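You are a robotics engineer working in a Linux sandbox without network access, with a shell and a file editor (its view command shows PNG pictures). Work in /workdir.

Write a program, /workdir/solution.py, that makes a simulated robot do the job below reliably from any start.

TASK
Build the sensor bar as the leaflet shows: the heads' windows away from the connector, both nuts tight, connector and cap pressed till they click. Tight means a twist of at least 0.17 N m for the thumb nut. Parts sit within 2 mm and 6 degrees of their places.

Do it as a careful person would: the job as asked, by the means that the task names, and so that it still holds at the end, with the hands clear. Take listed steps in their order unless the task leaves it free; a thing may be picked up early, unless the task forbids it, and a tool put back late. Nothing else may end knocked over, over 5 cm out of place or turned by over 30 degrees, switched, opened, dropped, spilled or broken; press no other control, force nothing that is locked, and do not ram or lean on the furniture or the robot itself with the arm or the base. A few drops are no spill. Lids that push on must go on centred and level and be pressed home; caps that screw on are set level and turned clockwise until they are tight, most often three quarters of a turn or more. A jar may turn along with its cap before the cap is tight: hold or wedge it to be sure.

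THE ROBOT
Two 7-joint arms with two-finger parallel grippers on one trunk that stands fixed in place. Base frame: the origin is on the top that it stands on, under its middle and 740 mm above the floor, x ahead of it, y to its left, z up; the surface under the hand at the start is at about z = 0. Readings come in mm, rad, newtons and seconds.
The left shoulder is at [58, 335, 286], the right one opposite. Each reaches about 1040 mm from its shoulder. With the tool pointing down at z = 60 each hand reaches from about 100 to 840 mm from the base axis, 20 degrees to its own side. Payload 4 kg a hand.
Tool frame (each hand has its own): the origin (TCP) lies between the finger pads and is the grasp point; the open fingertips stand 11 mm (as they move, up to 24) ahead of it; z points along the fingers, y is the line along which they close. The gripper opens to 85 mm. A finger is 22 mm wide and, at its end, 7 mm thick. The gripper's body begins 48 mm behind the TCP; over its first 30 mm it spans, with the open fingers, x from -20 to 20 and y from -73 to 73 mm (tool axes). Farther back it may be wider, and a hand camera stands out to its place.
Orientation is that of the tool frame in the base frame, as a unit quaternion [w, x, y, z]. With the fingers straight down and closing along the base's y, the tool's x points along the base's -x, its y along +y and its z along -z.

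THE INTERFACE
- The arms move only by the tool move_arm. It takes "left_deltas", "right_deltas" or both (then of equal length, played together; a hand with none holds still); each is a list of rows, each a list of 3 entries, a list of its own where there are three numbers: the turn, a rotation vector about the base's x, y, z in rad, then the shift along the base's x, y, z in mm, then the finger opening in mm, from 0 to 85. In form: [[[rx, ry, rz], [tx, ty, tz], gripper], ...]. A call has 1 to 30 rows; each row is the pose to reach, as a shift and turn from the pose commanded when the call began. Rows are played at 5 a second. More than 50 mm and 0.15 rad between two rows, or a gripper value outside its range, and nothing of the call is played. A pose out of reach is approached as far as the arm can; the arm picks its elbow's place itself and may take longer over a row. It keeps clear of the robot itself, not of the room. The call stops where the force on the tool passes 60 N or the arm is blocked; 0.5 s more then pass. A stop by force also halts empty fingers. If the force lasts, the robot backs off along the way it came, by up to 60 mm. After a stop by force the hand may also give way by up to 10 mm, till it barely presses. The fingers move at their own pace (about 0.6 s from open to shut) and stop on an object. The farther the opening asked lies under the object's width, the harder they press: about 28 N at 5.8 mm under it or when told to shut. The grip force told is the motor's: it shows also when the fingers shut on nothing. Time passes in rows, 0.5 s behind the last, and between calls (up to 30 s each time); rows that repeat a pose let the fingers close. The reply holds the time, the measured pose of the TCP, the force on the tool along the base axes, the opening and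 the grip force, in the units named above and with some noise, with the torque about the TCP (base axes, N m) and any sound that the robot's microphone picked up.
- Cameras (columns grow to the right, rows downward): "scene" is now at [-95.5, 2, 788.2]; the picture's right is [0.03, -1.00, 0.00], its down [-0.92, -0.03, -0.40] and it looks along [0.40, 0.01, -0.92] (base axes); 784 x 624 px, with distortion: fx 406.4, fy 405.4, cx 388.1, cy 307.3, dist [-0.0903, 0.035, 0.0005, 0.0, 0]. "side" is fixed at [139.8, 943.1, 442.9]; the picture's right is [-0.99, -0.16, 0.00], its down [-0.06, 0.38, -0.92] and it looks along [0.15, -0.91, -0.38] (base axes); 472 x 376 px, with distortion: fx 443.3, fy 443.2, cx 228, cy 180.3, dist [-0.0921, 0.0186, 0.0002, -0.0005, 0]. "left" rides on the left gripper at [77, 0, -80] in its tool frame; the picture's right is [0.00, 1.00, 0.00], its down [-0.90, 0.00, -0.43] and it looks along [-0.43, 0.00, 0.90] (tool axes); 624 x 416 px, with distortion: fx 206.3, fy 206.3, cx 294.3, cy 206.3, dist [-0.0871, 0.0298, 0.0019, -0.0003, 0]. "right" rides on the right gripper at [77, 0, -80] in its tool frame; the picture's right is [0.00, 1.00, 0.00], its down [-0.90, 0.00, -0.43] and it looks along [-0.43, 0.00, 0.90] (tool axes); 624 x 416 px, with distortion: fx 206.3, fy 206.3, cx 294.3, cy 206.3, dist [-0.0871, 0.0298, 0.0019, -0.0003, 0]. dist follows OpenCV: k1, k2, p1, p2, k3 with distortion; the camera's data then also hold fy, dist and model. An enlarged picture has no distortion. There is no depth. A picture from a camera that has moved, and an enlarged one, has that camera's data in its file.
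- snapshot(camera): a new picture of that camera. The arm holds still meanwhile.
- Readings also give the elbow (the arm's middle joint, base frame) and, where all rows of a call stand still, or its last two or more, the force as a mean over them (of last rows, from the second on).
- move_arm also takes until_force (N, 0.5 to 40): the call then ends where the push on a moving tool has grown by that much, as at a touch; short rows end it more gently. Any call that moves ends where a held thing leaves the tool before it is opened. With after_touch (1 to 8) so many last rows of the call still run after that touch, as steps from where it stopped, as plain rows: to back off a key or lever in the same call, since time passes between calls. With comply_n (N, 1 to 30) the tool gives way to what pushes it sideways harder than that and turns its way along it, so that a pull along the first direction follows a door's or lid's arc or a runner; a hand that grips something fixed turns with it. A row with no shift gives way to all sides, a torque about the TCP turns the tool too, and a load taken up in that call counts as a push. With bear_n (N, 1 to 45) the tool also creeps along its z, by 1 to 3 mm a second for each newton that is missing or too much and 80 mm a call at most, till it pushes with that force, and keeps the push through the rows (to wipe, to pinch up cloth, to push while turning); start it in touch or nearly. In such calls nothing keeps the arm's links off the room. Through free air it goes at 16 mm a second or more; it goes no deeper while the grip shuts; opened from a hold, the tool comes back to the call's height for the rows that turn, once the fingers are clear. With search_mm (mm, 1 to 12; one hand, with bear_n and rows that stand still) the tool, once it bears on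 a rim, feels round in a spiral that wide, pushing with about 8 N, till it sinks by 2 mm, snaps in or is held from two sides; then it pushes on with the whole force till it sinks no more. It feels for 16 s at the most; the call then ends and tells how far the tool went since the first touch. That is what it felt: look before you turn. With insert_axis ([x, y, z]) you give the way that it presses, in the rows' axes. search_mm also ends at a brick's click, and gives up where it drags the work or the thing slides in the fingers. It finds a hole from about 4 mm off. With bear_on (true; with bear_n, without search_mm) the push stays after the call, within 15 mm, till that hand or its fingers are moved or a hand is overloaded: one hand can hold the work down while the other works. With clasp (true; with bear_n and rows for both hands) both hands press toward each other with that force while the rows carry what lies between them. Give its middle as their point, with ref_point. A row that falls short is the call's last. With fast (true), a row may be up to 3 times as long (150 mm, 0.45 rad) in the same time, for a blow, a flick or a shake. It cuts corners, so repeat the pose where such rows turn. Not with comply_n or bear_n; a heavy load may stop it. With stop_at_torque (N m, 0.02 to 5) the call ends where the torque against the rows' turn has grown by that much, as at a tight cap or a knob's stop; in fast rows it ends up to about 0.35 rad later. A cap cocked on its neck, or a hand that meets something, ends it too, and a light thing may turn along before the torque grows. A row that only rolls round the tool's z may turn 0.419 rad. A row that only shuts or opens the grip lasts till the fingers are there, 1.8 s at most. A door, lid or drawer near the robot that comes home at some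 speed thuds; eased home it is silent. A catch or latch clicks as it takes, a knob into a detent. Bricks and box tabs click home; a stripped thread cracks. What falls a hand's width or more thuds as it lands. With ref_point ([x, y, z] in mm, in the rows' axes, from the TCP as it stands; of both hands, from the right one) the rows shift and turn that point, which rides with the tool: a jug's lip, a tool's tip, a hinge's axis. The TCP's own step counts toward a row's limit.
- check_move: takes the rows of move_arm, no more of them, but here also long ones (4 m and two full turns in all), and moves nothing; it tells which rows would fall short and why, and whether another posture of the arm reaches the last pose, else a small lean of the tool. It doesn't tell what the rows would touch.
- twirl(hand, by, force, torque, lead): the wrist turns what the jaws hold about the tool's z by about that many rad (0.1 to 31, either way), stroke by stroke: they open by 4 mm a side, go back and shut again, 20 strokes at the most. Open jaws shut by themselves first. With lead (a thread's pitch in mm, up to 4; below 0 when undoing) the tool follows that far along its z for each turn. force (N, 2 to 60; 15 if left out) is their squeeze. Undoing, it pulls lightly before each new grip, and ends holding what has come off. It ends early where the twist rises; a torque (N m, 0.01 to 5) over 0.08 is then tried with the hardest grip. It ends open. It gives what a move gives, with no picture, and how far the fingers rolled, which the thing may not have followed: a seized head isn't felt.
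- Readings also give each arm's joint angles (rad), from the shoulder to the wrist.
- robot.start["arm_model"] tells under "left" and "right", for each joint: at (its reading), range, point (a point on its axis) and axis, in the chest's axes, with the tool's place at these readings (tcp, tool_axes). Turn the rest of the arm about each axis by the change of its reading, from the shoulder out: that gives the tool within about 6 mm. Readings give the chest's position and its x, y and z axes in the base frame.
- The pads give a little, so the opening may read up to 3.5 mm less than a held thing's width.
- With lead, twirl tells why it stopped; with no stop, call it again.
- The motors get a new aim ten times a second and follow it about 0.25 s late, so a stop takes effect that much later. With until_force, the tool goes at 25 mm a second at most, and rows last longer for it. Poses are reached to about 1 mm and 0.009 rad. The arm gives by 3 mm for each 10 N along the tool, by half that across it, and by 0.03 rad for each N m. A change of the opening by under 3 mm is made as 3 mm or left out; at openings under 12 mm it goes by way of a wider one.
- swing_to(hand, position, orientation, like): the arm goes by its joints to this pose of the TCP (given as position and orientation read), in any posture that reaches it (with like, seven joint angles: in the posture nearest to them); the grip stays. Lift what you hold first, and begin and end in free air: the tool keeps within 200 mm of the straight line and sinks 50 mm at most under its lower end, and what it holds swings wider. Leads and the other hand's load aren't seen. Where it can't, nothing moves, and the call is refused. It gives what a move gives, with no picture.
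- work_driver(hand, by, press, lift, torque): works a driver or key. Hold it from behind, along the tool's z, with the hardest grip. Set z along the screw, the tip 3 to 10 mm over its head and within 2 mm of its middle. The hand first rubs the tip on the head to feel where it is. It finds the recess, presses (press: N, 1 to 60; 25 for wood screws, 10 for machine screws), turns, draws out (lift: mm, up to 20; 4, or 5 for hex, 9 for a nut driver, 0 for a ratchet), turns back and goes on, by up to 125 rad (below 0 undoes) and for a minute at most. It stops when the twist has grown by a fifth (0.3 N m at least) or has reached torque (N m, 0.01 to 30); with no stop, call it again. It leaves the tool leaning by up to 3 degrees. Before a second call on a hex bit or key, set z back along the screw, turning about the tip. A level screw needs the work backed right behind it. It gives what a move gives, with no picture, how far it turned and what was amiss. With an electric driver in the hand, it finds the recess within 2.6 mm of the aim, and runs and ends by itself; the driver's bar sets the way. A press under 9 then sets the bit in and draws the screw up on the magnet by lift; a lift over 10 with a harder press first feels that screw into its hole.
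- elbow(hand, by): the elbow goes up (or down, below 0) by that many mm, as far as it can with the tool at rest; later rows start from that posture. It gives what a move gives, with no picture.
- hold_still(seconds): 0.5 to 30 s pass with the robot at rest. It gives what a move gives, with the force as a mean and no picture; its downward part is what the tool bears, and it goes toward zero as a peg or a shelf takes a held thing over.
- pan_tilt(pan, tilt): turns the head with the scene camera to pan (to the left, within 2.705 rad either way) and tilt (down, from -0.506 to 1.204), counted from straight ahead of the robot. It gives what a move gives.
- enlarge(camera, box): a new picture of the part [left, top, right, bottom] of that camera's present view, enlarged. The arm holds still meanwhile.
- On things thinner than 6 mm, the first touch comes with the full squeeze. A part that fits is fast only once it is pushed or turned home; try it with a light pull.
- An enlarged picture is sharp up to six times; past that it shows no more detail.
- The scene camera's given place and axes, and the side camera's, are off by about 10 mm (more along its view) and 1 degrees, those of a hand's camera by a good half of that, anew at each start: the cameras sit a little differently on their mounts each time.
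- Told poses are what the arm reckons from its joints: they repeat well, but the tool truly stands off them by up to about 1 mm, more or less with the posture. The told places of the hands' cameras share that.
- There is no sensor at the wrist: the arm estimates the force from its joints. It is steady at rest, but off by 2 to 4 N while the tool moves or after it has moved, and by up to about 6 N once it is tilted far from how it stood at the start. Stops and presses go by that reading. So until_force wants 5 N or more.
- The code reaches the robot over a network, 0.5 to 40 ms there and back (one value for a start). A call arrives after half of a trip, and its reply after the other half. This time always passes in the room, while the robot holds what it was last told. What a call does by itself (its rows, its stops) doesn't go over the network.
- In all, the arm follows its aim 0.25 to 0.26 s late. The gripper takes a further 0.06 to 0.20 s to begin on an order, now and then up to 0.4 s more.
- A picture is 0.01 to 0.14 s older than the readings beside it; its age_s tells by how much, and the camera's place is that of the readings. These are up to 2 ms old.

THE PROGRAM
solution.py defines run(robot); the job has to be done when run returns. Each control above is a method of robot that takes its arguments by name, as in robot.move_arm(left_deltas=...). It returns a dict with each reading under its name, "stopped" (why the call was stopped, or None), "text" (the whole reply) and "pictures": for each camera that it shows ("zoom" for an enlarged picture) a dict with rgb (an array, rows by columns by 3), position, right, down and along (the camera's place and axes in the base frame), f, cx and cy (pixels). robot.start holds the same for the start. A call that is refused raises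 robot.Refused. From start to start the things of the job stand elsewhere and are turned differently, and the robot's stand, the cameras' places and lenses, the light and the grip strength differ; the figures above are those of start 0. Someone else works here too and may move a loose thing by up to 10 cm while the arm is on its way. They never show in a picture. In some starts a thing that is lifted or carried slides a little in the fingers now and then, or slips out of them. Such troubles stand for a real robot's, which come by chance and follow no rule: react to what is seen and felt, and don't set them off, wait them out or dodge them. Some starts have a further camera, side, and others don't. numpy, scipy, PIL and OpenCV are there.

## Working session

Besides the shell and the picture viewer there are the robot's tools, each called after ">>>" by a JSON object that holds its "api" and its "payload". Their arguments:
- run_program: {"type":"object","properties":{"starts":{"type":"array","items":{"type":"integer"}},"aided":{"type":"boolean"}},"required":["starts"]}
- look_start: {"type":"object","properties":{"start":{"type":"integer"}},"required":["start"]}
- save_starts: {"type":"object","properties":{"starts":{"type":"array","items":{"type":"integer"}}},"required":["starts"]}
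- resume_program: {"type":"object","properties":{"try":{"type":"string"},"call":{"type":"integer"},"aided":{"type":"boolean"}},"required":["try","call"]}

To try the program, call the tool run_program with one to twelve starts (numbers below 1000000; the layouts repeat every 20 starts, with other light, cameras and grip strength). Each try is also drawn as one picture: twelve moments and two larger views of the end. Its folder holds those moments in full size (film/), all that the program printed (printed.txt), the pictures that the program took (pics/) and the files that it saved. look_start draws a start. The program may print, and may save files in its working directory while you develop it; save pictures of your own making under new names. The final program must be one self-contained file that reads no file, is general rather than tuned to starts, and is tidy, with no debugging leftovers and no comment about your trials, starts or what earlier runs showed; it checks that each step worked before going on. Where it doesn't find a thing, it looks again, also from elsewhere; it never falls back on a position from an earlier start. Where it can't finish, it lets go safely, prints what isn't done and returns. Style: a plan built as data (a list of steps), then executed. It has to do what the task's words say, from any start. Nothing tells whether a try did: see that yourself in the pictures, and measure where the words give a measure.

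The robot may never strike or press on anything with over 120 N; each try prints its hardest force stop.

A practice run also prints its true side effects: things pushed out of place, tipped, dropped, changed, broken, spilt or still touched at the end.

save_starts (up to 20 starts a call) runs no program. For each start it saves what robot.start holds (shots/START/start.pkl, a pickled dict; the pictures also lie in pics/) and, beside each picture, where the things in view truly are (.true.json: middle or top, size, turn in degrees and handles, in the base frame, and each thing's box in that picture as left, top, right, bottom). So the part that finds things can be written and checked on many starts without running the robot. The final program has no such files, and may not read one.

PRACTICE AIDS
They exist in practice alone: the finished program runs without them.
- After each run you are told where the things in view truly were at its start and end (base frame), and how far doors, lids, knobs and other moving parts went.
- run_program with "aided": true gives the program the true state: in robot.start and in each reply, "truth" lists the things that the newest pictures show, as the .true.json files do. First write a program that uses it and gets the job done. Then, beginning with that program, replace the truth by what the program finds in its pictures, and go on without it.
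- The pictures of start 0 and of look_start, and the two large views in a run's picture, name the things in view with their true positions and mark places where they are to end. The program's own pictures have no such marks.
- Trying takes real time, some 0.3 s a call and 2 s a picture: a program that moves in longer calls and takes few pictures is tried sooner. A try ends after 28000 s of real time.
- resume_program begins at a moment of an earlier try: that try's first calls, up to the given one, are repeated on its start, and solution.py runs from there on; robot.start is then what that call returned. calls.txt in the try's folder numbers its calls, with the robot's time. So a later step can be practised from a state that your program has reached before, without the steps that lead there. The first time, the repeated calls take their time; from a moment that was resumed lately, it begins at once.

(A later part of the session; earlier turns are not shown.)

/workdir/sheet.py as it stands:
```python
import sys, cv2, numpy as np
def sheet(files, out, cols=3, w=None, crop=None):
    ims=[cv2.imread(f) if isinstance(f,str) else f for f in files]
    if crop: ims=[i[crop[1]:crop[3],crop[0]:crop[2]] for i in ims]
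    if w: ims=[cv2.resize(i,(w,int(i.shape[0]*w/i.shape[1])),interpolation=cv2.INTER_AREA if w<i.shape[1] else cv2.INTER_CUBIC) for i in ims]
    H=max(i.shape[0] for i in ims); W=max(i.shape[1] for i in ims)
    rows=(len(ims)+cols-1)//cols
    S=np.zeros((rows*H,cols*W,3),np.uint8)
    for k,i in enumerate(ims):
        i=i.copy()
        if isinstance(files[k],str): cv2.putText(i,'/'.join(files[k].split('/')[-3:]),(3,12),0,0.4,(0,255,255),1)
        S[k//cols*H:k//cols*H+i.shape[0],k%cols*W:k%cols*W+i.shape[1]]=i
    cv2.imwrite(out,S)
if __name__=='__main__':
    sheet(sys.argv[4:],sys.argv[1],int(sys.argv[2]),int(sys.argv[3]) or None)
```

```bash
cd /workdir/runs/015_start1; sed -n '/STEP/,$p' log.txt | grep -v -E "swing_to|update|refine" | cut -c1-150 | tail -42; python3 ../../sheet.py ../../v/a.png 1 0 $(ls fit_*jpg | tail -2)
```

```text
 127s c78    fit 5 measure_load score 0.70 sight 0.44 [ 0.25 -0.02  0.31] [ 0.13  0.31 -0.12]
 127s c78 measure_load [ -0.05  -0.24 -26.13] yaw 179.9 tilt 0.3
 127s c78    fit 6 measure_bar score 0.94 sight 0.31 [0.31 0.39 0.47] [-0.05 -0.41  0.04]
 129s c79       move_arm left {'until_force': 8} [315.6  66.   99. ] F [-0.9  0.7 -0.1] op 26.1 t 230.5  
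 130s c81    fit 7 measure_load score 0.69 sight 0.49 [ 0.01  0.01 -0.05] [-0.03  0.05 -0.04]
 130s c81 measure_load [ -0.04  -0.25 -26.17] yaw 179.9 tilt 0.4
 130s c81    fit 8 measure_bar score 0.96 sight 0.20 [-0.4   0.   -0.53] [ 0.13  0.   -0.09]
 131s c82       move_arm left  [315.5  65.8  98.5] F [-0.2  1.  -0.3] op 26.1 t 231.8  
 131s c83       move_arm left {'until_force': 8} [315.   65.5  90. ] F [ 0.1  1.9 -0.5] op 26.1 t 233.2  
 134s c84       move_arm left {'until_force': 8} [315.7  65.3  45.7] F [0.1 2.2 5.1] op 26.1 t 238.5  
 134s c84 put_in board over goal [ 0.36 -0.59  0.4 ]
 135s c85       move_arm left  [315.7  65.4  45.6] F [0.2 0.6 1.6] op 36.5 t 240.0  
 135s c86       move_arm left  [314.9  65.9  74.8] F [-0.9  0.   1.2] op 36.5 t 241.6  
 135s c87       move_arm left  [315.   65.4 134.4] F [0.7 1.7 0.9] op 36.5 t 242.7  
 137s c89    fit 9 measure_bar score 0.91 sight 0.46 [ 0.26 -0.11  0.15] [-0.12  0.21 -0.06]
 137s c89    fit 10 sits score 0.73 sight 0.59 [-0.07 -0.35 -0.25] [-0.05  0.12  0.12]
 137s c89 == saved 1
 137s c89 STEP 1 head
 145s c93       move_arm left  [ 151.7 -200.2  126.2] F [0.7 1.9 0.4] op 22.3 t 254.2  
 152s c98       move_arm left {'until_force': 12} [ 175.1 -219.7   82.2] F [0.6 1.  0.9] op 22.3 t 275.2  
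 153s c100       move_arm left {'until_force': 8} [ 174.3 -219.    70.1] F [-0.9  1.   1.4] op 22.3 t 276.9  
 154s c101       move_arm left {'until_force': 8} [ 174.4 -219.8   48.3] F [0.2 1.3 0.7] op 22.3 t 278.8  
 154s c102       move_arm left  [ 174.4 -219.8   48.3] F [0.2 1.4 0.7] op 13.3 t 279.9  
 155s c103       move_arm left  [ 174.3 -219.5   63.3] F [0.2 2.3 1.3] op 13.3 t 281.1  
 155s c103 take head left [ 175.02 -220.21   46.77] yaw 81.0 tilt 180.0 w 12.6 op 22.6 cost -6.8
 155s c104       move_arm left  [ 174.1 -219.6   74.5] F [ 0.3 -0.9  1.9] op 13.3 t 282.1  
 159s c109    fit 15 measure_load score 0.70 sight 0.57 [ 0.04 -1.12 -0.75] [ 0.6  -0.13  0.01]
 159s c109 measure_load [  1.24   0.02 -29.04] yaw -0.4 tilt 0.2
 159s c110       move_arm left {'until_force': 8} [315.4 117.   70.4] F [-0.9  1.1  1.3] op 13.3 t 288.3  
 160s c112    fit 16 measure_load score 0.68 sight 0.57 [-0.04  0.51  0.48] [ 0.31 -0.08  0.36]
 160s c112 measure_load [  0.73  -0.02 -28.56] yaw -0.0 tilt 0.5
 160s c112    fit 17 measure_bar score 0.72 sight 0.23 [-0.36  0.01  0.01] [-0.22 -0.07  0.12]
 161s c113       move_arm left  [315.  116.9  69.6] F [0.  1.5 1.8] op 13.3 t 289.7  
 162s c114       move_arm left {'until_force': 8} [315.8 116.6  61. ] F [-0.2  1.9  1.2] op 13.3 t 290.9  
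 163s c115       move_arm left {'until_force': 8} [315.7 116.3  54.7] F [-1.2  2.9  0.9] op 12.8 t 292.5 stopped in row 5 (left hand): the force on th
 163s c115 put_in head over goal [-0.06 -0.83 -0.04]
 164s c116       move_arm left  [315.7 116.3  54.7] F [-1.2  2.9  0.4] op 23.2 t 293.6  
 164s c117       move_arm left  [315.6 116.8  84.4] F [0.8 1.4 2.2] op 23.2 t 295.2  
 164s c118       move_arm left  [315.6 116.2 144.5] F [-0.4  1.5  1.7] op 23.2 t 296.3  
 166s c120    fit 18 measure_bar score 0.79 sight 0.40 [0.13 0.05 0.31] [ 0.3   0.   -0.02]
 166s c120    fit 19 sits score 0.82 sight 0.90 [-0.25  1.4   1.89] [ 2.73  1.02 -0.7 ]
 166s c120 TROUBLE the head doesn't sit in its place
```

View /workdir/v/a.png

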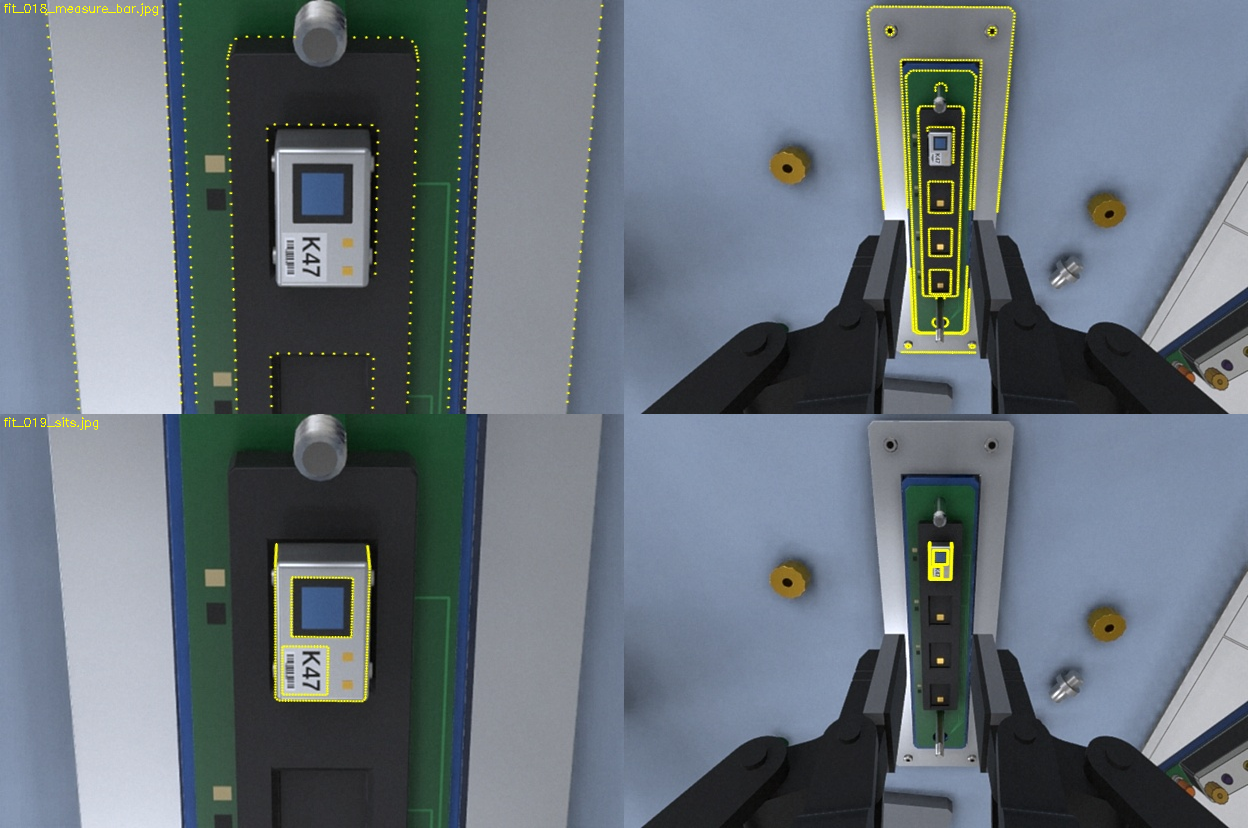

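```bash
cd /workdir && ls && wc -l src/*.py && cat src/a_head.py src/b_shapes.py
```

```text
E5.pkl
__pycache__
ba.py
ba2.py
build.sh
core.py
data.py
dbg.py
dev.py
dump.py
ed.py
fake.py
fakeall.sh
geo.py
harness.py
kin.py
m1.py
m2.py
pics
runs
sheet.py
shots
solution.py
src
src_old1
start0
t1.py
t10.py
t11.py
t12.py
t13.py
t14.py
t15.py
t16.py
t2.py
t3.py
t4.py
t5.py
t6.py
t7.py
t8.py
t9.py
v
  100 src/a_head.py
  121 src/b_shapes.py
  214 src/c_vision.py
  141 src/d_kinds.py
  233 src/e_arm.py
  105 src/f_room.py
  309 src/g_bench.py
  340 src/h_hands.py
   40 src/i_plan.py
 1603 total
"""Builds the sensor bar with two arms.

Parts are found by matching their shapes to the pictures, taken with a grasp
that is planned against what stands around, measured in the fingers, and set in
under force control. Lengths are in mm, angles in rad, poses are 4 x 4 frames.
"""
import contextlib
import copy
import functools
import itertools
import operator
from dataclasses import dataclass, field, replace

import cv2
import numpy as np
from numpy.linalg import inv, norm
from scipy.ndimage import gaussian_filter1d, maximum_filter
from scipy.optimize import least_squares
from scipy.spatial import ConvexHull
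from scipy.spatial.transform import Rotation

DEG = np.pi / 180


class Trouble(Exception):
    """A move or a check has failed; the step may be tried again."""


class NoWay(Trouble):
    """An arm can't get there; nothing has moved."""


def persist(action, choices):
    """Tries an action with each of these choices till it works."""
    for choice in choices[:-1]:
        with contextlib.suppress(Trouble):
            return action(choice)
    return action(choices[-1])


# ---------------------------------------------------------------- frames

def frame(place=(0, 0, 0), axes=None):
    pose = np.eye(4)
    pose[:3, 3] = place
    if axes is not None:
        pose[:3, :3] = axes
    return pose


def shift(x=0, y=0, z=0):
    return frame((x, y, z))


def rotation(vector):
    return cv2.Rodrigues(np.array(vector, float))[0]


def rotvec(axes):
    return Rotation.from_matrix(axes[:3, :3]).as_rotvec()


def turn(x=0, y=0, z=0):
    return frame(axes=rotation((x, y, z)))


def carry(pose, points):
    return np.asarray(points, float) @ pose[:3, :3].T + pose[:3, 3]


def nudge(pose, step):
    """The pose shifted by step[:3] and turned about its origin by step[3:]."""
    return frame(pose[:3, 3] + step[:3], rotation(step[3:]) @ pose[:3, :3])


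def between(start, end):
    """The step that nudges start into end."""
    return np.r_[end[:3, 3] - start[:3, 3], rotvec(end[:3, :3] @ start[:3, :3].T)]


def apart(one, other):
    return norm(one[:3, 3] - other[:3, 3])


def angle_between(one, other):
    return norm(between(one, other)[3:])


def heading(pose, axis=0):
    return np.arctan2(pose[1, axis], pose[0, axis])


def flattened(pose):
    """The pose with its place and heading, level on the bench."""
    return shift(*pose[:2, 3]) @ turn(z=heading(pose))


def unit(vectors):
    return vectors / (norm(vectors, axis=-1, keepdims=True) + 1e-9)


# ---------------------------------------------------------------- shapes

def tint(red, green, blue):
    """The way in colour space from grey to this colour; it counts twice as much as light."""
    colour = np.array([red, green, blue], float)
    return 2 * unit(colour - colour.mean())


ANY = np.zeros(3)
LIGHT = unit(np.ones(3))
DARK = -LIGHT
BLUE, GREEN, RED = tint(50, 80, 130), tint(50, 96, 55), tint(126, 50, 50)
YELLOW, PURPLE = tint(144, 128, 55), tint(88, 55, 112)
ORANGE, BRASS = tint(183, 103, 42), tint(137, 107, 41)
MAT = np.array([135, 150, 175])     # the bench's colour, by which pictures are balanced


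def circle(radius, z, x=0, y=0, corners=32):
    angles = np.arange(corners) * 2 * np.pi / corners
    return np.c_[x + radius * np.cos(angles), y + radius * np.sin(angles), np.full(corners, z)]


def oblong(length, width, z, x=0, y=0, corner=0.01):
    a, b, c = length / 2, width / 2, corner
    half = np.array([[a, c - b], [a, b - c], [a - c, b], [c - a, b]])
    return np.c_[np.r_[half, -half] + (x, y), np.full(8, z)]


class Solid:
    """A convex body. Its outline differs from what lies behind by `shade`."""

    def __init__(self, points, shade=None, planes=None):
        self.points, self.shade, self.planes = np.asarray(points, float), shade, planes
        if planes is None:
            self.planes = np.unique(ConvexHull(self.points).equations.round(5), axis=0)

    def moved(self, pose):
        return Solid(carry(pose, self.points), self.shade, self.planes @ inv(pose))

    def hides(self, eye, points, grown):
        """Which of the points lie behind this body, seen from the eye."""
        height = self.planes[:, :3] @ eye + self.planes[:, 3] - grown
        slope = self.planes[:, :3] @ (points - eye).T + 1e-12
        cross = -height[:, None] / slope
        enters = np.where(slope < 0, cross, 0).max(0)
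        leaves = np.where(slope > 0, cross, 1).min(0)
        return enters < leaves

    def distance(self, points):
        """How far outside the points are, at least."""
        return (self.planes[:, :3] @ points.T + self.planes[:, 3:]).max(0)


def slab(length, width, low, high, shade=None, x=0, y=0, corner=0.01):
    return Solid(np.r_[oblong(length, width, low, x, y, corner),
                       oblong(length, width, high, x, y, corner)], shade)


def lathed(rings, shade=None, x=0, y=0):
    return Solid(np.concatenate([circle(radius, z, x, y) for z, radius in rings]), shade)


@dataclass
class Shape:
    """Convex bodies, and marks: closed lines on them, with their inside's shade."""
    solids: list
    marks: list = field(default_factory=list)

    def moved(self, pose):
        return Shape([solid.moved(pose) for solid in self.solids],
                     [(carry(pose, line), shade) for line, shade in self.marks])

    def __add__(self, other):
        return Shape(self.solids + other.solids, self.marks + other.marks)

    @property
    def points(self):
        return np.concatenate([solid.points for solid in self.solids])


# The bar's frame: x along it toward the connector, from midway between the studs.
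STUDS, SEATS, POCKETS, SOCKET = (-82, 82), (-54, -18, 18, 54), (-50, -14, 22, 58), 110
BASE_TOP, STUD_TOP = 19, 60

JIG = Shape(
    [slab(280, 80, 0, 15, x=15, corner=3),
     Solid(np.r_[oblong(224.6, 46.4, 15, 15), oblong(222, 44, BASE_TOP, 15, corner=3)], unit(BLUE / 2 + DARK))]
    + [lathed([(BASE_TOP, 3), (STUD_TOP - 2, 3), (STUD_TOP, 2)], x=x) for x in STUDS],
    [(circle(1.95, 18, 15 + x, y), DARK) for x in (-128, 128) for y in (-28, 28)]
    + [(circle(6.3, BASE_TOP, SOCKET), DARK), (oblong(280, 80, 15, 15, corner=3), ANY)])
TRAY = Shape([slab(220, 170, 0, 15, -BLUE, corner=6), slab(190, 8, 15, 19, y=-58)],
             [(circle(6.5, 15, 30, 58), DARK)])
RACK = Shape([slab(144, 80, -12, 0)])       # what board and cover each lie on
LEAFLET = Shape([slab(420, 297, -2, 0, LIGHT, y=148.5).moved(shift(z=6) @ turn(x=60 * DEG)),
                 Solid([(x, y, z) for x in (-209, 209) for y, z in ((3, 0), (150, 258), (193, 0))])])
BOARD = Shape(
    [slab(214, 40, 0, 2, GREEN, x=15, corner=3), slab(143.6, 26, 2, 10.3, -GREEN, corner=1)],
    [(circle(3.3, 2, x), -GREEN) for x in STUDS] + [(circle(6.25, 2, SOCKET), -GREEN)]
    + [(oblong(23.4, 15.4, 10.3, x), DARK) for x in POCKETS])
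BAFFLE = Shape(
    [slab(184, 40, 0, 24, DARK, corner=3)],
    [(circle(3.5, 24, x), DARK) for x in STUDS] + [(circle(9, 24, x), ANY) for x in SEATS])
COVER = Shape(
    [slab(184, 40, 0, 8, ANY, corner=3)],
    [(circle(3.5, 8, x), DARK) for x in STUDS] + [(circle(7.25, 8, x), ANY) for x in SEATS])
HEAD = Shape(
    [slab(20.6, 12.6, 0, 10, ANY, corner=0.4)],
    [(oblong(8.8, 8.2, 10, -4), DARK), (oblong(7.5, 6.3, 10, 5.6, -2.2), LIGHT)])
CONNECTOR = Shape(
    [lathed([(0, 4.6), (1, 5.6), (8.3, 5.6)], -BLUE), lathed([(8.3, 9.5), (13.3, 9.5)], -BLUE),
     lathed([(13.3, 5.9), (27, 5.9), (28, 5.2)], -BLUE)],
    [(circle(4.5, 28), DARK)])
NUT = Shape([lathed([(0, 11.6), (14, 11.6)], BRASS)], [(circle(3.4, 14), DARK)])
CAP = Shape([lathed([(0, 8.5), (13, 8.5), (14, 7.6)], ORANGE)])


def lens_shape(shade):
    return Shape([lathed([(0, 8.1), (8.5, 8.1)], shade),
                  lathed([(8.5, 6.6), (15.1, 6.6), (16, 5.7)], shade)])
```

```bash
cd /workdir && cat src/c_vision.py src/d_kinds.py
```

```text
# ---------------------------------------------------------------- vision

class View:
    """An undistorted picture with its camera's pose, and bodies that block the sight."""

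    def __init__(self, picture, mount_error, gains=1):
        axes = np.stack([picture[name] for name in ("right", "down", "along")], 1)
        self.told = frame(picture["position"], Rotation.from_matrix(axes).as_matrix())
        self.pose = self.told @ mount_error
        self.f, self.middle = picture["f"], np.array([picture["cx"], picture["cy"]])
        self.rgb = np.float32(picture["rgb"] * gains)
        self.blinds = []

    def behind(self, solids):
        """This view with more bodies in the way."""
        view = copy.copy(self)
        view.blinds = self.blinds + list(solids)
        return view

    def project(self, points):
        local = (points - self.pose[:3, 3]) @ self.pose[:3, :3]
        return self.middle + self.f * local[..., :2] / np.maximum(local[..., 2:], 1)

    def shows(self, points, border=3):
        pixels = self.project(points)
        size = np.array(self.rgb.shape[1::-1])
        seen = ((pixels > border) & (pixels < size - 1 - border)).all(-1)
        for solid in self.blinds:
            if seen.any() and self.overlaps(solid, pixels[seen]):
                seen[seen] = ~solid.hides(self.pose[:3, 3], points[seen], 1.0)
        return seen

    def overlaps(self, solid, pixels):
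        outline = self.project(solid.points)
        return ((outline.min(0) < pixels.max(0) + 10) & (outline.max(0) > pixels.min(0) - 10)).all()

    def scale(self, points):
        """Pixels per mm at these points."""
        return self.f / np.maximum((points - self.pose[:3, 3]) @ self.pose[:3, 2], 1)

    def sample(self, pixels, blur=0):
        image = cv2.GaussianBlur(self.rgb, (0, 0), blur) if blur > 0.4 else self.rgb
        return cv2.remap(image, pixels.astype(np.float32), None, cv2.INTER_LINEAR,
                         borderMode=cv2.BORDER_REPLICATE)

    def flat(self, plane, half, grain):
        """The picture laid on a plane: its colours, and where they are valid."""
        a, b = np.meshgrid(*(np.arange(-int(h / grain), int(h / grain) + 1) * grain for h in half))
        points = carry(plane, np.stack([a, b, 0 * a], -1))
        coarse = points[1::3, 1::3]
        valid = np.uint8(self.shows(coarse.reshape(-1, 3), 5)).reshape(coarse.shape[:2])
        valid = cv2.resize(valid, a.shape[::-1], interpolation=cv2.INTER_NEAREST)
        return self.sample(self.project(points), 0.4 * grain * self.scale(plane[:3, 3])), valid


def edges(shape, pose, eye, spacing):
    """Points on the lines that an eye sees of a shape, their tangents and shades.

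    Seen from the eye, a line has its inside to the left of its tangent.
    """
    eye = carry(inv(pose), eye)
    lines = list(shape.marks)
    for solid in shape.solids:
        if solid.shade is not None:
            rays = solid.points - eye
            back = -unit(rays.mean(0))
            across = unit(np.cross(back, np.eye(3)[np.argmin(abs(back))]))
            flat = rays @ np.c_[across, np.cross(back, across)] / -(rays @ back)[:, None]
            lines.append((solid.points[ConvexHull(flat).vertices], solid.shade))
    found = []
    for line, shade in lines:
        sides = np.roll(line, -1, 0) - line
        ends = np.cumsum(norm(sides, axis=1))
        count = max(8, int(ends[-1] / spacing))
        along = (np.arange(count) + 0.5) * ends[-1] / count
        side = np.searchsorted(ends, along)
        tangents = unit(sides[side])
        points = line[side] + sides[side] - tangents * (ends[side] - along)[:, None]
        found.append(np.c_[points, tangents, np.tile(shade, (count, 1))])
    found = np.concatenate(found)
    for solid in shape.solids:
        alike = solid.shade is not None and solid.shade.any() and (found[:, 6:] == solid.shade).all(1)
        ends = found[:, :3] + (found[:, :3] - eye) * np.reshape(alike, (-1, 1))
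        found = found[~solid.hides(eye, ends, -0.15)]
    return carry(pose, found[:, :3]), found[:, 3:6] @ pose[:3, :3].T, found[:, 6:]


def spacing_for(shape, count):
    return 3 * np.ptp(shape.points, axis=0).max() / count


def measure(shape, pose, view, reach):
    """Looks for a shape's edges within `reach` of where the pose puts them.

    Gives the edge points, how a shift of each moves its edge, the edges' offsets
    (mm), how clear they are (0 to 1), and which of all points were in sight.
    """
    spacing = min(spacing_for(shape, 220), 8 / view.scale(pose[:3, 3]))
    points, tangents, shades = edges(shape, pose, view.pose[:3, 3], max(spacing, spacing_for(shape, 700)))
    seen = view.shows(points)
    points, tangents, shades = points[seen], tangents[seen], shades[seen]
    if len(points) == 0:
        return points, points, np.zeros(0), np.zeros(0), seen
    pixels, scale = view.project(points), view.scale(points)
    along = unit(view.project(points + 0.1 * tangents) - pixels)
    outward = np.c_[-along[:, 1], along[:, 0]]
    pitch = np.maximum(reach * scale, 3) / 12
    steps = np.arange(-16, 17)
    comb = pixels[:, None] + outward[:, None] * (pitch[:, None] * steps)[..., None]
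    profile = np.mean([view.sample(comb + along[:, None] * side) for side in (-1.5, 0, 1.5)], 0)
    width = max(1.0, 0.9 / np.median(pitch))
    fall = -2.5 * width * gaussian_filter1d(profile, width, axis=1, order=1, mode="nearest")
    contrast = np.where(shades.any(1)[:, None], (fall * shades[:, None]).sum(2), norm(fall, axis=2))
    left, mid, right = contrast[:, :-2], contrast[:, 1:-1], contrast[:, 2:]
    merit = np.where((mid >= left) & (mid > right), mid, 0) * np.exp(-(steps[1:-1] / 11) ** 2)
    best = np.arange(len(points)), merit.argmax(1)
    left, mid, right = left[best], mid[best], right[best]
    place = steps[1:-1][best[1]] + 0.5 * (right - left) / np.maximum(2 * mid - left - right, 1e-6)
    clear = np.where(merit[best] > 0, mid ** 2 / (mid ** 2 + 12 ** 2), 0)
    slant = ((pixels - view.middle) * outward).sum(1) / view.f
    pull = np.c_[outward, -slant] @ view.pose[:3, :3].T
    return points, pull, np.where(clear > 0, place * pitch / scale, 0), clear, seen


@dataclass
class Fit:
    pose: np.ndarray
    score: float            # the share of the visible edges that the pictures bear out
    sight: float            # the share of the edges that was in sight


SCORE = operator.attrgetter("score")


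def fit(shape, guess, views, slack, reach=3.0, axes=np.eye(3)):
    """The pose near `guess` that lays a shape's edges on those in the pictures.

    slack: how unsure the guess is, in three shifts and three turns about `axes`.
    """
    basis = np.kron(np.eye(2), axes) * np.asarray(slack, float)
    state = np.zeros(6)
    grain = min(1 / view.scale(guess[:3, 3]) for view in views)
    least = max(0.4, 2 * grain)
    for span in np.geomspace(max(reach, least), least, 6):
        pose = nudge(guess, basis @ state)
        points, pull, offset, clear, seen = map(np.concatenate, zip(
            *(measure(shape, pose, view, span) for view in views)))
        if len(points) < 12:
            return Fit(guess, 0.0, 0.0)
        slope = np.c_[pull, np.cross(points - pose[:3, 3], pull)] @ basis
        trust = 30 * len(views) / len(points) / max(0.06, 0.3 * grain) ** 2
        step = np.zeros(6)
        for _ in range(5):
            miss = offset - slope @ step
            weight = trust * clear / (1 + (miss / (0.35 * span)) ** 2) ** 2
            step = np.linalg.solve(slope.T * weight @ slope + np.eye(6),
                                   slope.T * weight @ offset - state)
        state += step
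    score = np.mean(clear * (abs(offset - slope @ step) < max(0.35, grain)))
    return Fit(nudge(guess, basis @ state), float(score), float(seen.mean()))


def match(shape, poses, view, plane, half, grain, keep=1):
    """Slides a shape, in each of these poses, over a plane by up to `half` either way.

    Gives the best places as (score, pose).
    """
    eye = carry(inv(plane), view.pose[:3, 3])
    spacing = max(spacing_for(shape, 60), grain)

    def cast(points):
        rays = carry(inv(plane), points) - eye
        return (eye - rays * eye[2] / rays[:, 2:])[:, :2] / grain

    stencils = []
    for pose in poses:
        points, tangents, shades = edges(shape, pose, view.pose[:3, 3], spacing)
        along = (cast(points + 0.1 * tangents) - cast(points)) @ (1, 1j)
        inward = np.round(np.angle(along * 1j) / (15 * DEG)).astype(int) % 24
        stencils.append((np.round(cast(points)).astype(int), inward, shades))
    rim = max(abs(places).max() for places, _, _ in stencils) + 1
    steps = (np.array(half) / grain).astype(int)
    image, valid = view.flat(plane, (steps + rim + 0.5) * grain, grain)
    image = cv2.GaussianBlur(image, (0, 0), 0.8)
    rise = (cv2.Sobel(image, -1, 1, 0) + 1j * cv2.Sobel(image, -1, 0, 1)) * valid[..., None] / 3

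    @functools.cache
    def slopes(shade):
        if any(shade):
            slope = rise @ np.float32(shade)
            return slope / np.sqrt(abs(slope) ** 2 + 10 ** 2)
        return (rise ** 2).sum(2) / ((abs(rise) ** 2).sum(2) + 10 ** 2)

    @functools.cache
    def response(shade, inward):
        angle = inward * 15 * DEG * (1 if any(shade) else 2)
        return np.float32((slopes(shade) * np.exp(-1j * angle)).real)

    wide, high = 2 * steps + 1
    scores = np.zeros((len(poses), high, wide), np.float32)
    for score, (places, inward, shades) in zip(scores, stencils):
        for (a, b), way, shade in zip((places + rim).tolist(), inward.tolist(), shades.tolist()):
            score += response(tuple(shade), way)[b:b + high, a:a + wide]
        score /= len(places)
    best = scores.max(0)
    rows, columns = np.nonzero(best == maximum_filter(best, size=int(10 / grain) | 1))
    found = []
    for index in np.argsort(-best[rows, columns])[:keep]:
        b, a = rows[index], columns[index]
        slide = plane[:3, :2] @ ((a, b) - steps) * grain
        found.append((float(best[b, a]), frame(slide) @ poses[scores[:, b, a].argmax()]))
    return found



# ---------------------------------------------------------------- kinds of things

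UPRIGHT, UPSIDE_DOWN = np.eye(4), turn(x=np.pi)
ON_SIDE, ON_END = turn(x=np.pi / 2), turn(y=np.pi / 2)
ROUND = [(UPRIGHT, 0), (ON_SIDE, 360), (UPSIDE_DOWN, 0)]
BOXY = [(rest, 360) for rest in (UPRIGHT, UPSIDE_DOWN, ON_SIDE, inv(ON_SIDE), ON_END, inv(ON_END))]
LEANING = [(turn(x=roll * DEG) @ turn(y=pitch * DEG), 360) for roll, pitch in
           ((0, 5), (0, -5), (0, 11), (0, -11), (0, 18), (0, -18), (22, 0), (-22, 0))]
LYING = (3, 3, 0.5, 0.003, 0.003, 0.1)      # how unsure the pose of a thing on a level is


@dataclass
class Kind:
    """What a thing looks like, how it may lie, and how it is taken."""
    shape: Shape
    rests: list             # ways to lie, each with the turn in degrees that repeats it
    level: float = 0        # the height that it is laid out at
    hold: tuple = None      # the fingertips' height on it, and its width there
    tipping: tuple = None   # the same for standing it up
    offsets: tuple = (0, 4, -4, 7, -7)      # how far off its middle the fingers may sit
    hue: float = None

    def __post_init__(self):
        self.size = np.ptp(self.shape.points, axis=0).max()
        self.middle = (self.shape.points.min(0) + self.shape.points.max(0)) / 2
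        self.repeat = self.rests[0][1]
        self.long = self.size > 100

    def lying(self, rest):
        """A resting pose with the middle over the origin and the lowest point on it."""
        x, y, _ = carry(rest, self.middle)
        return shift(-x, -y, -carry(rest, self.shape.points)[:, 2].min()) @ rest

    def poses(self, rest, grain):
        step = min(15, 4 * grain / self.size / DEG)
        return [turn(z=yaw * DEG) @ self.lying(rest[0]) for yaw in np.arange(0, max(rest[1], 1), step)]


def lens_kind(shade, hue):
    return Kind(lens_shape(shade), ROUND, hold=(9.1, 13), tipping=(-3.3, 16), hue=hue)


KINDS = {
    "baffle": Kind(BAFFLE, [(UPRIGHT, 180)] + LEANING[::2], hold=(4, 40), offsets=(0, 12, -12, 24, -24)),
    "board": Kind(BOARD, [(UPRIGHT, 360)] + LEANING, 12, hold=(2.6, 26), offsets=(0, 12, -12)),
    "cover": Kind(COVER, [(UPRIGHT, 180)] + LEANING[::2], 12, hold=(1, 40), offsets=(0, 12, -12)),
    "tray": Kind(TRAY, [(UPRIGHT, 360)]),
    "head": Kind(HEAD, BOXY, 19, hold=(3.3, 12.6), tipping=(-1, 12.6)),
    "red lens": lens_kind(RED, 0),
    "green lens": lens_kind(GREEN, 143),
    "yellow lens": lens_kind(YELLOW, 53),
    "purple lens": lens_kind(PURPLE, 261),
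    "nut": Kind(NUT, ROUND, hold=(2, 24), tipping=(0.6, 24), offsets=(0,), hue=39),
    "cap": Kind(CAP, ROUND, hold=(2, 17), tipping=(0.6, 17), hue=25),
    "connector": Kind(CONNECTOR, ROUND, hold=(14.2, 12), tipping=(14.7, 12)),
}


@dataclass(eq=False)
class Thing:
    """A loose thing, where it was last seen, and the tool poses that have failed on it."""
    name: str
    pose: np.ndarray
    failed: list = field(default_factory=list)

    @property
    def kind(self):
        return KINDS[self.name]

    @property
    def shape(self):
        return self.kind.shape.moved(self.pose)

    @property
    def middle(self):
        return carry(self.pose, self.kind.middle)

    @property
    def level(self):
        return self.shape.points[:, 2].min()

    @property
    def upright(self):
        return self.pose[2, 2] > 0.7


def has_hue(colours, hue):
    hsv = cv2.cvtColor(colours / 255, cv2.COLOR_RGB2HSV)
    return (hsv[..., 1] > 0.3) & (abs((hsv[..., 0] - hue + 180) % 360 - 180) < 8)


def coloured(kind, pose, view):
    """Whether the picture has the thing's own colour inside its outline."""
    points = edges(kind.shape, pose, view.pose[:3, 3], 2)[0]
    points = 0.7 * points + 0.3 * carry(pose, kind.middle)
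    points = points[view.shows(points)]
    return len(points) > 0 and has_hue(view.sample(view.project(points)[None]), kind.hue).mean() > 0.5


def spot(kind, view, place, half, level, rests, keep):
    """Rough poses of a kind of thing at this level, within `half` of a place, with scores."""
    if kind.hue is not None and has_hue(view.rgb[::2, ::2], kind.hue).sum() < 10:
        return []
    grain = 3.0 if kind.long else 1.5
    floor = shift(place[0], place[1], level)
    plane = floor @ shift(z=kind.middle[2])
    found = []
    for rest in rests:
        poses = [floor @ pose for pose in kind.poses(rest, grain)]
        found += match(kind.shape, poses, view, plane, half, grain, keep)
    return [(score, pose) for score, pose in found
            if score > 0.3 and view.shows(carry(pose, [kind.middle]))[0]
            and (kind.hue is None or coloured(kind, pose, view))]


def refine(thing, views, reach=4):
    """The fit of a thing as it is thought to lie or, if that is clearly better, tilted or raised."""
    plain = fit(thing.kind.shape, thing.pose, views, LYING, reach)
    free = fit(thing.kind.shape, plain.pose, views, (4, 4, 4, 0.12, 0.12, 0.1), reach + 2 * thing.kind.long)
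    return free if free.score > plain.score + 0.08 else plain


def confirm(kind, rough, views, count=1):
    """The best few fits among rough poses, each for a thing of its own."""
    fits = []
    for score, pose in sorted(rough, key=lambda item: -item[0])[:4 * count + 4]:
        seeing = [view for view in views if view.shows(carry(pose, kind.shape.points)).mean() > 0.3]
        if seeing:
            found = fit(kind.shape, pose, seeing, (3, 3, 0.5, 0, 0, 0.1), 5 if kind.long else 2.5)
            found.pose[2, 3] = pose[2, 3]
            found.score = (score + 2 * found.score * min(1, found.sight * len(seeing))) / 3
            found.score += 0.03 * (pose[2, 2] > 0.7)
            fits.append(found)
    best = []
    for found in sorted(fits, key=lambda found: -found.score):
        middle = carry(found.pose, kind.middle)
        if found.score > 0.35 and all(norm(middle - carry(other.pose, kind.middle)) > 12 for other in best):
            best.append(found)
    return best[:count]
```

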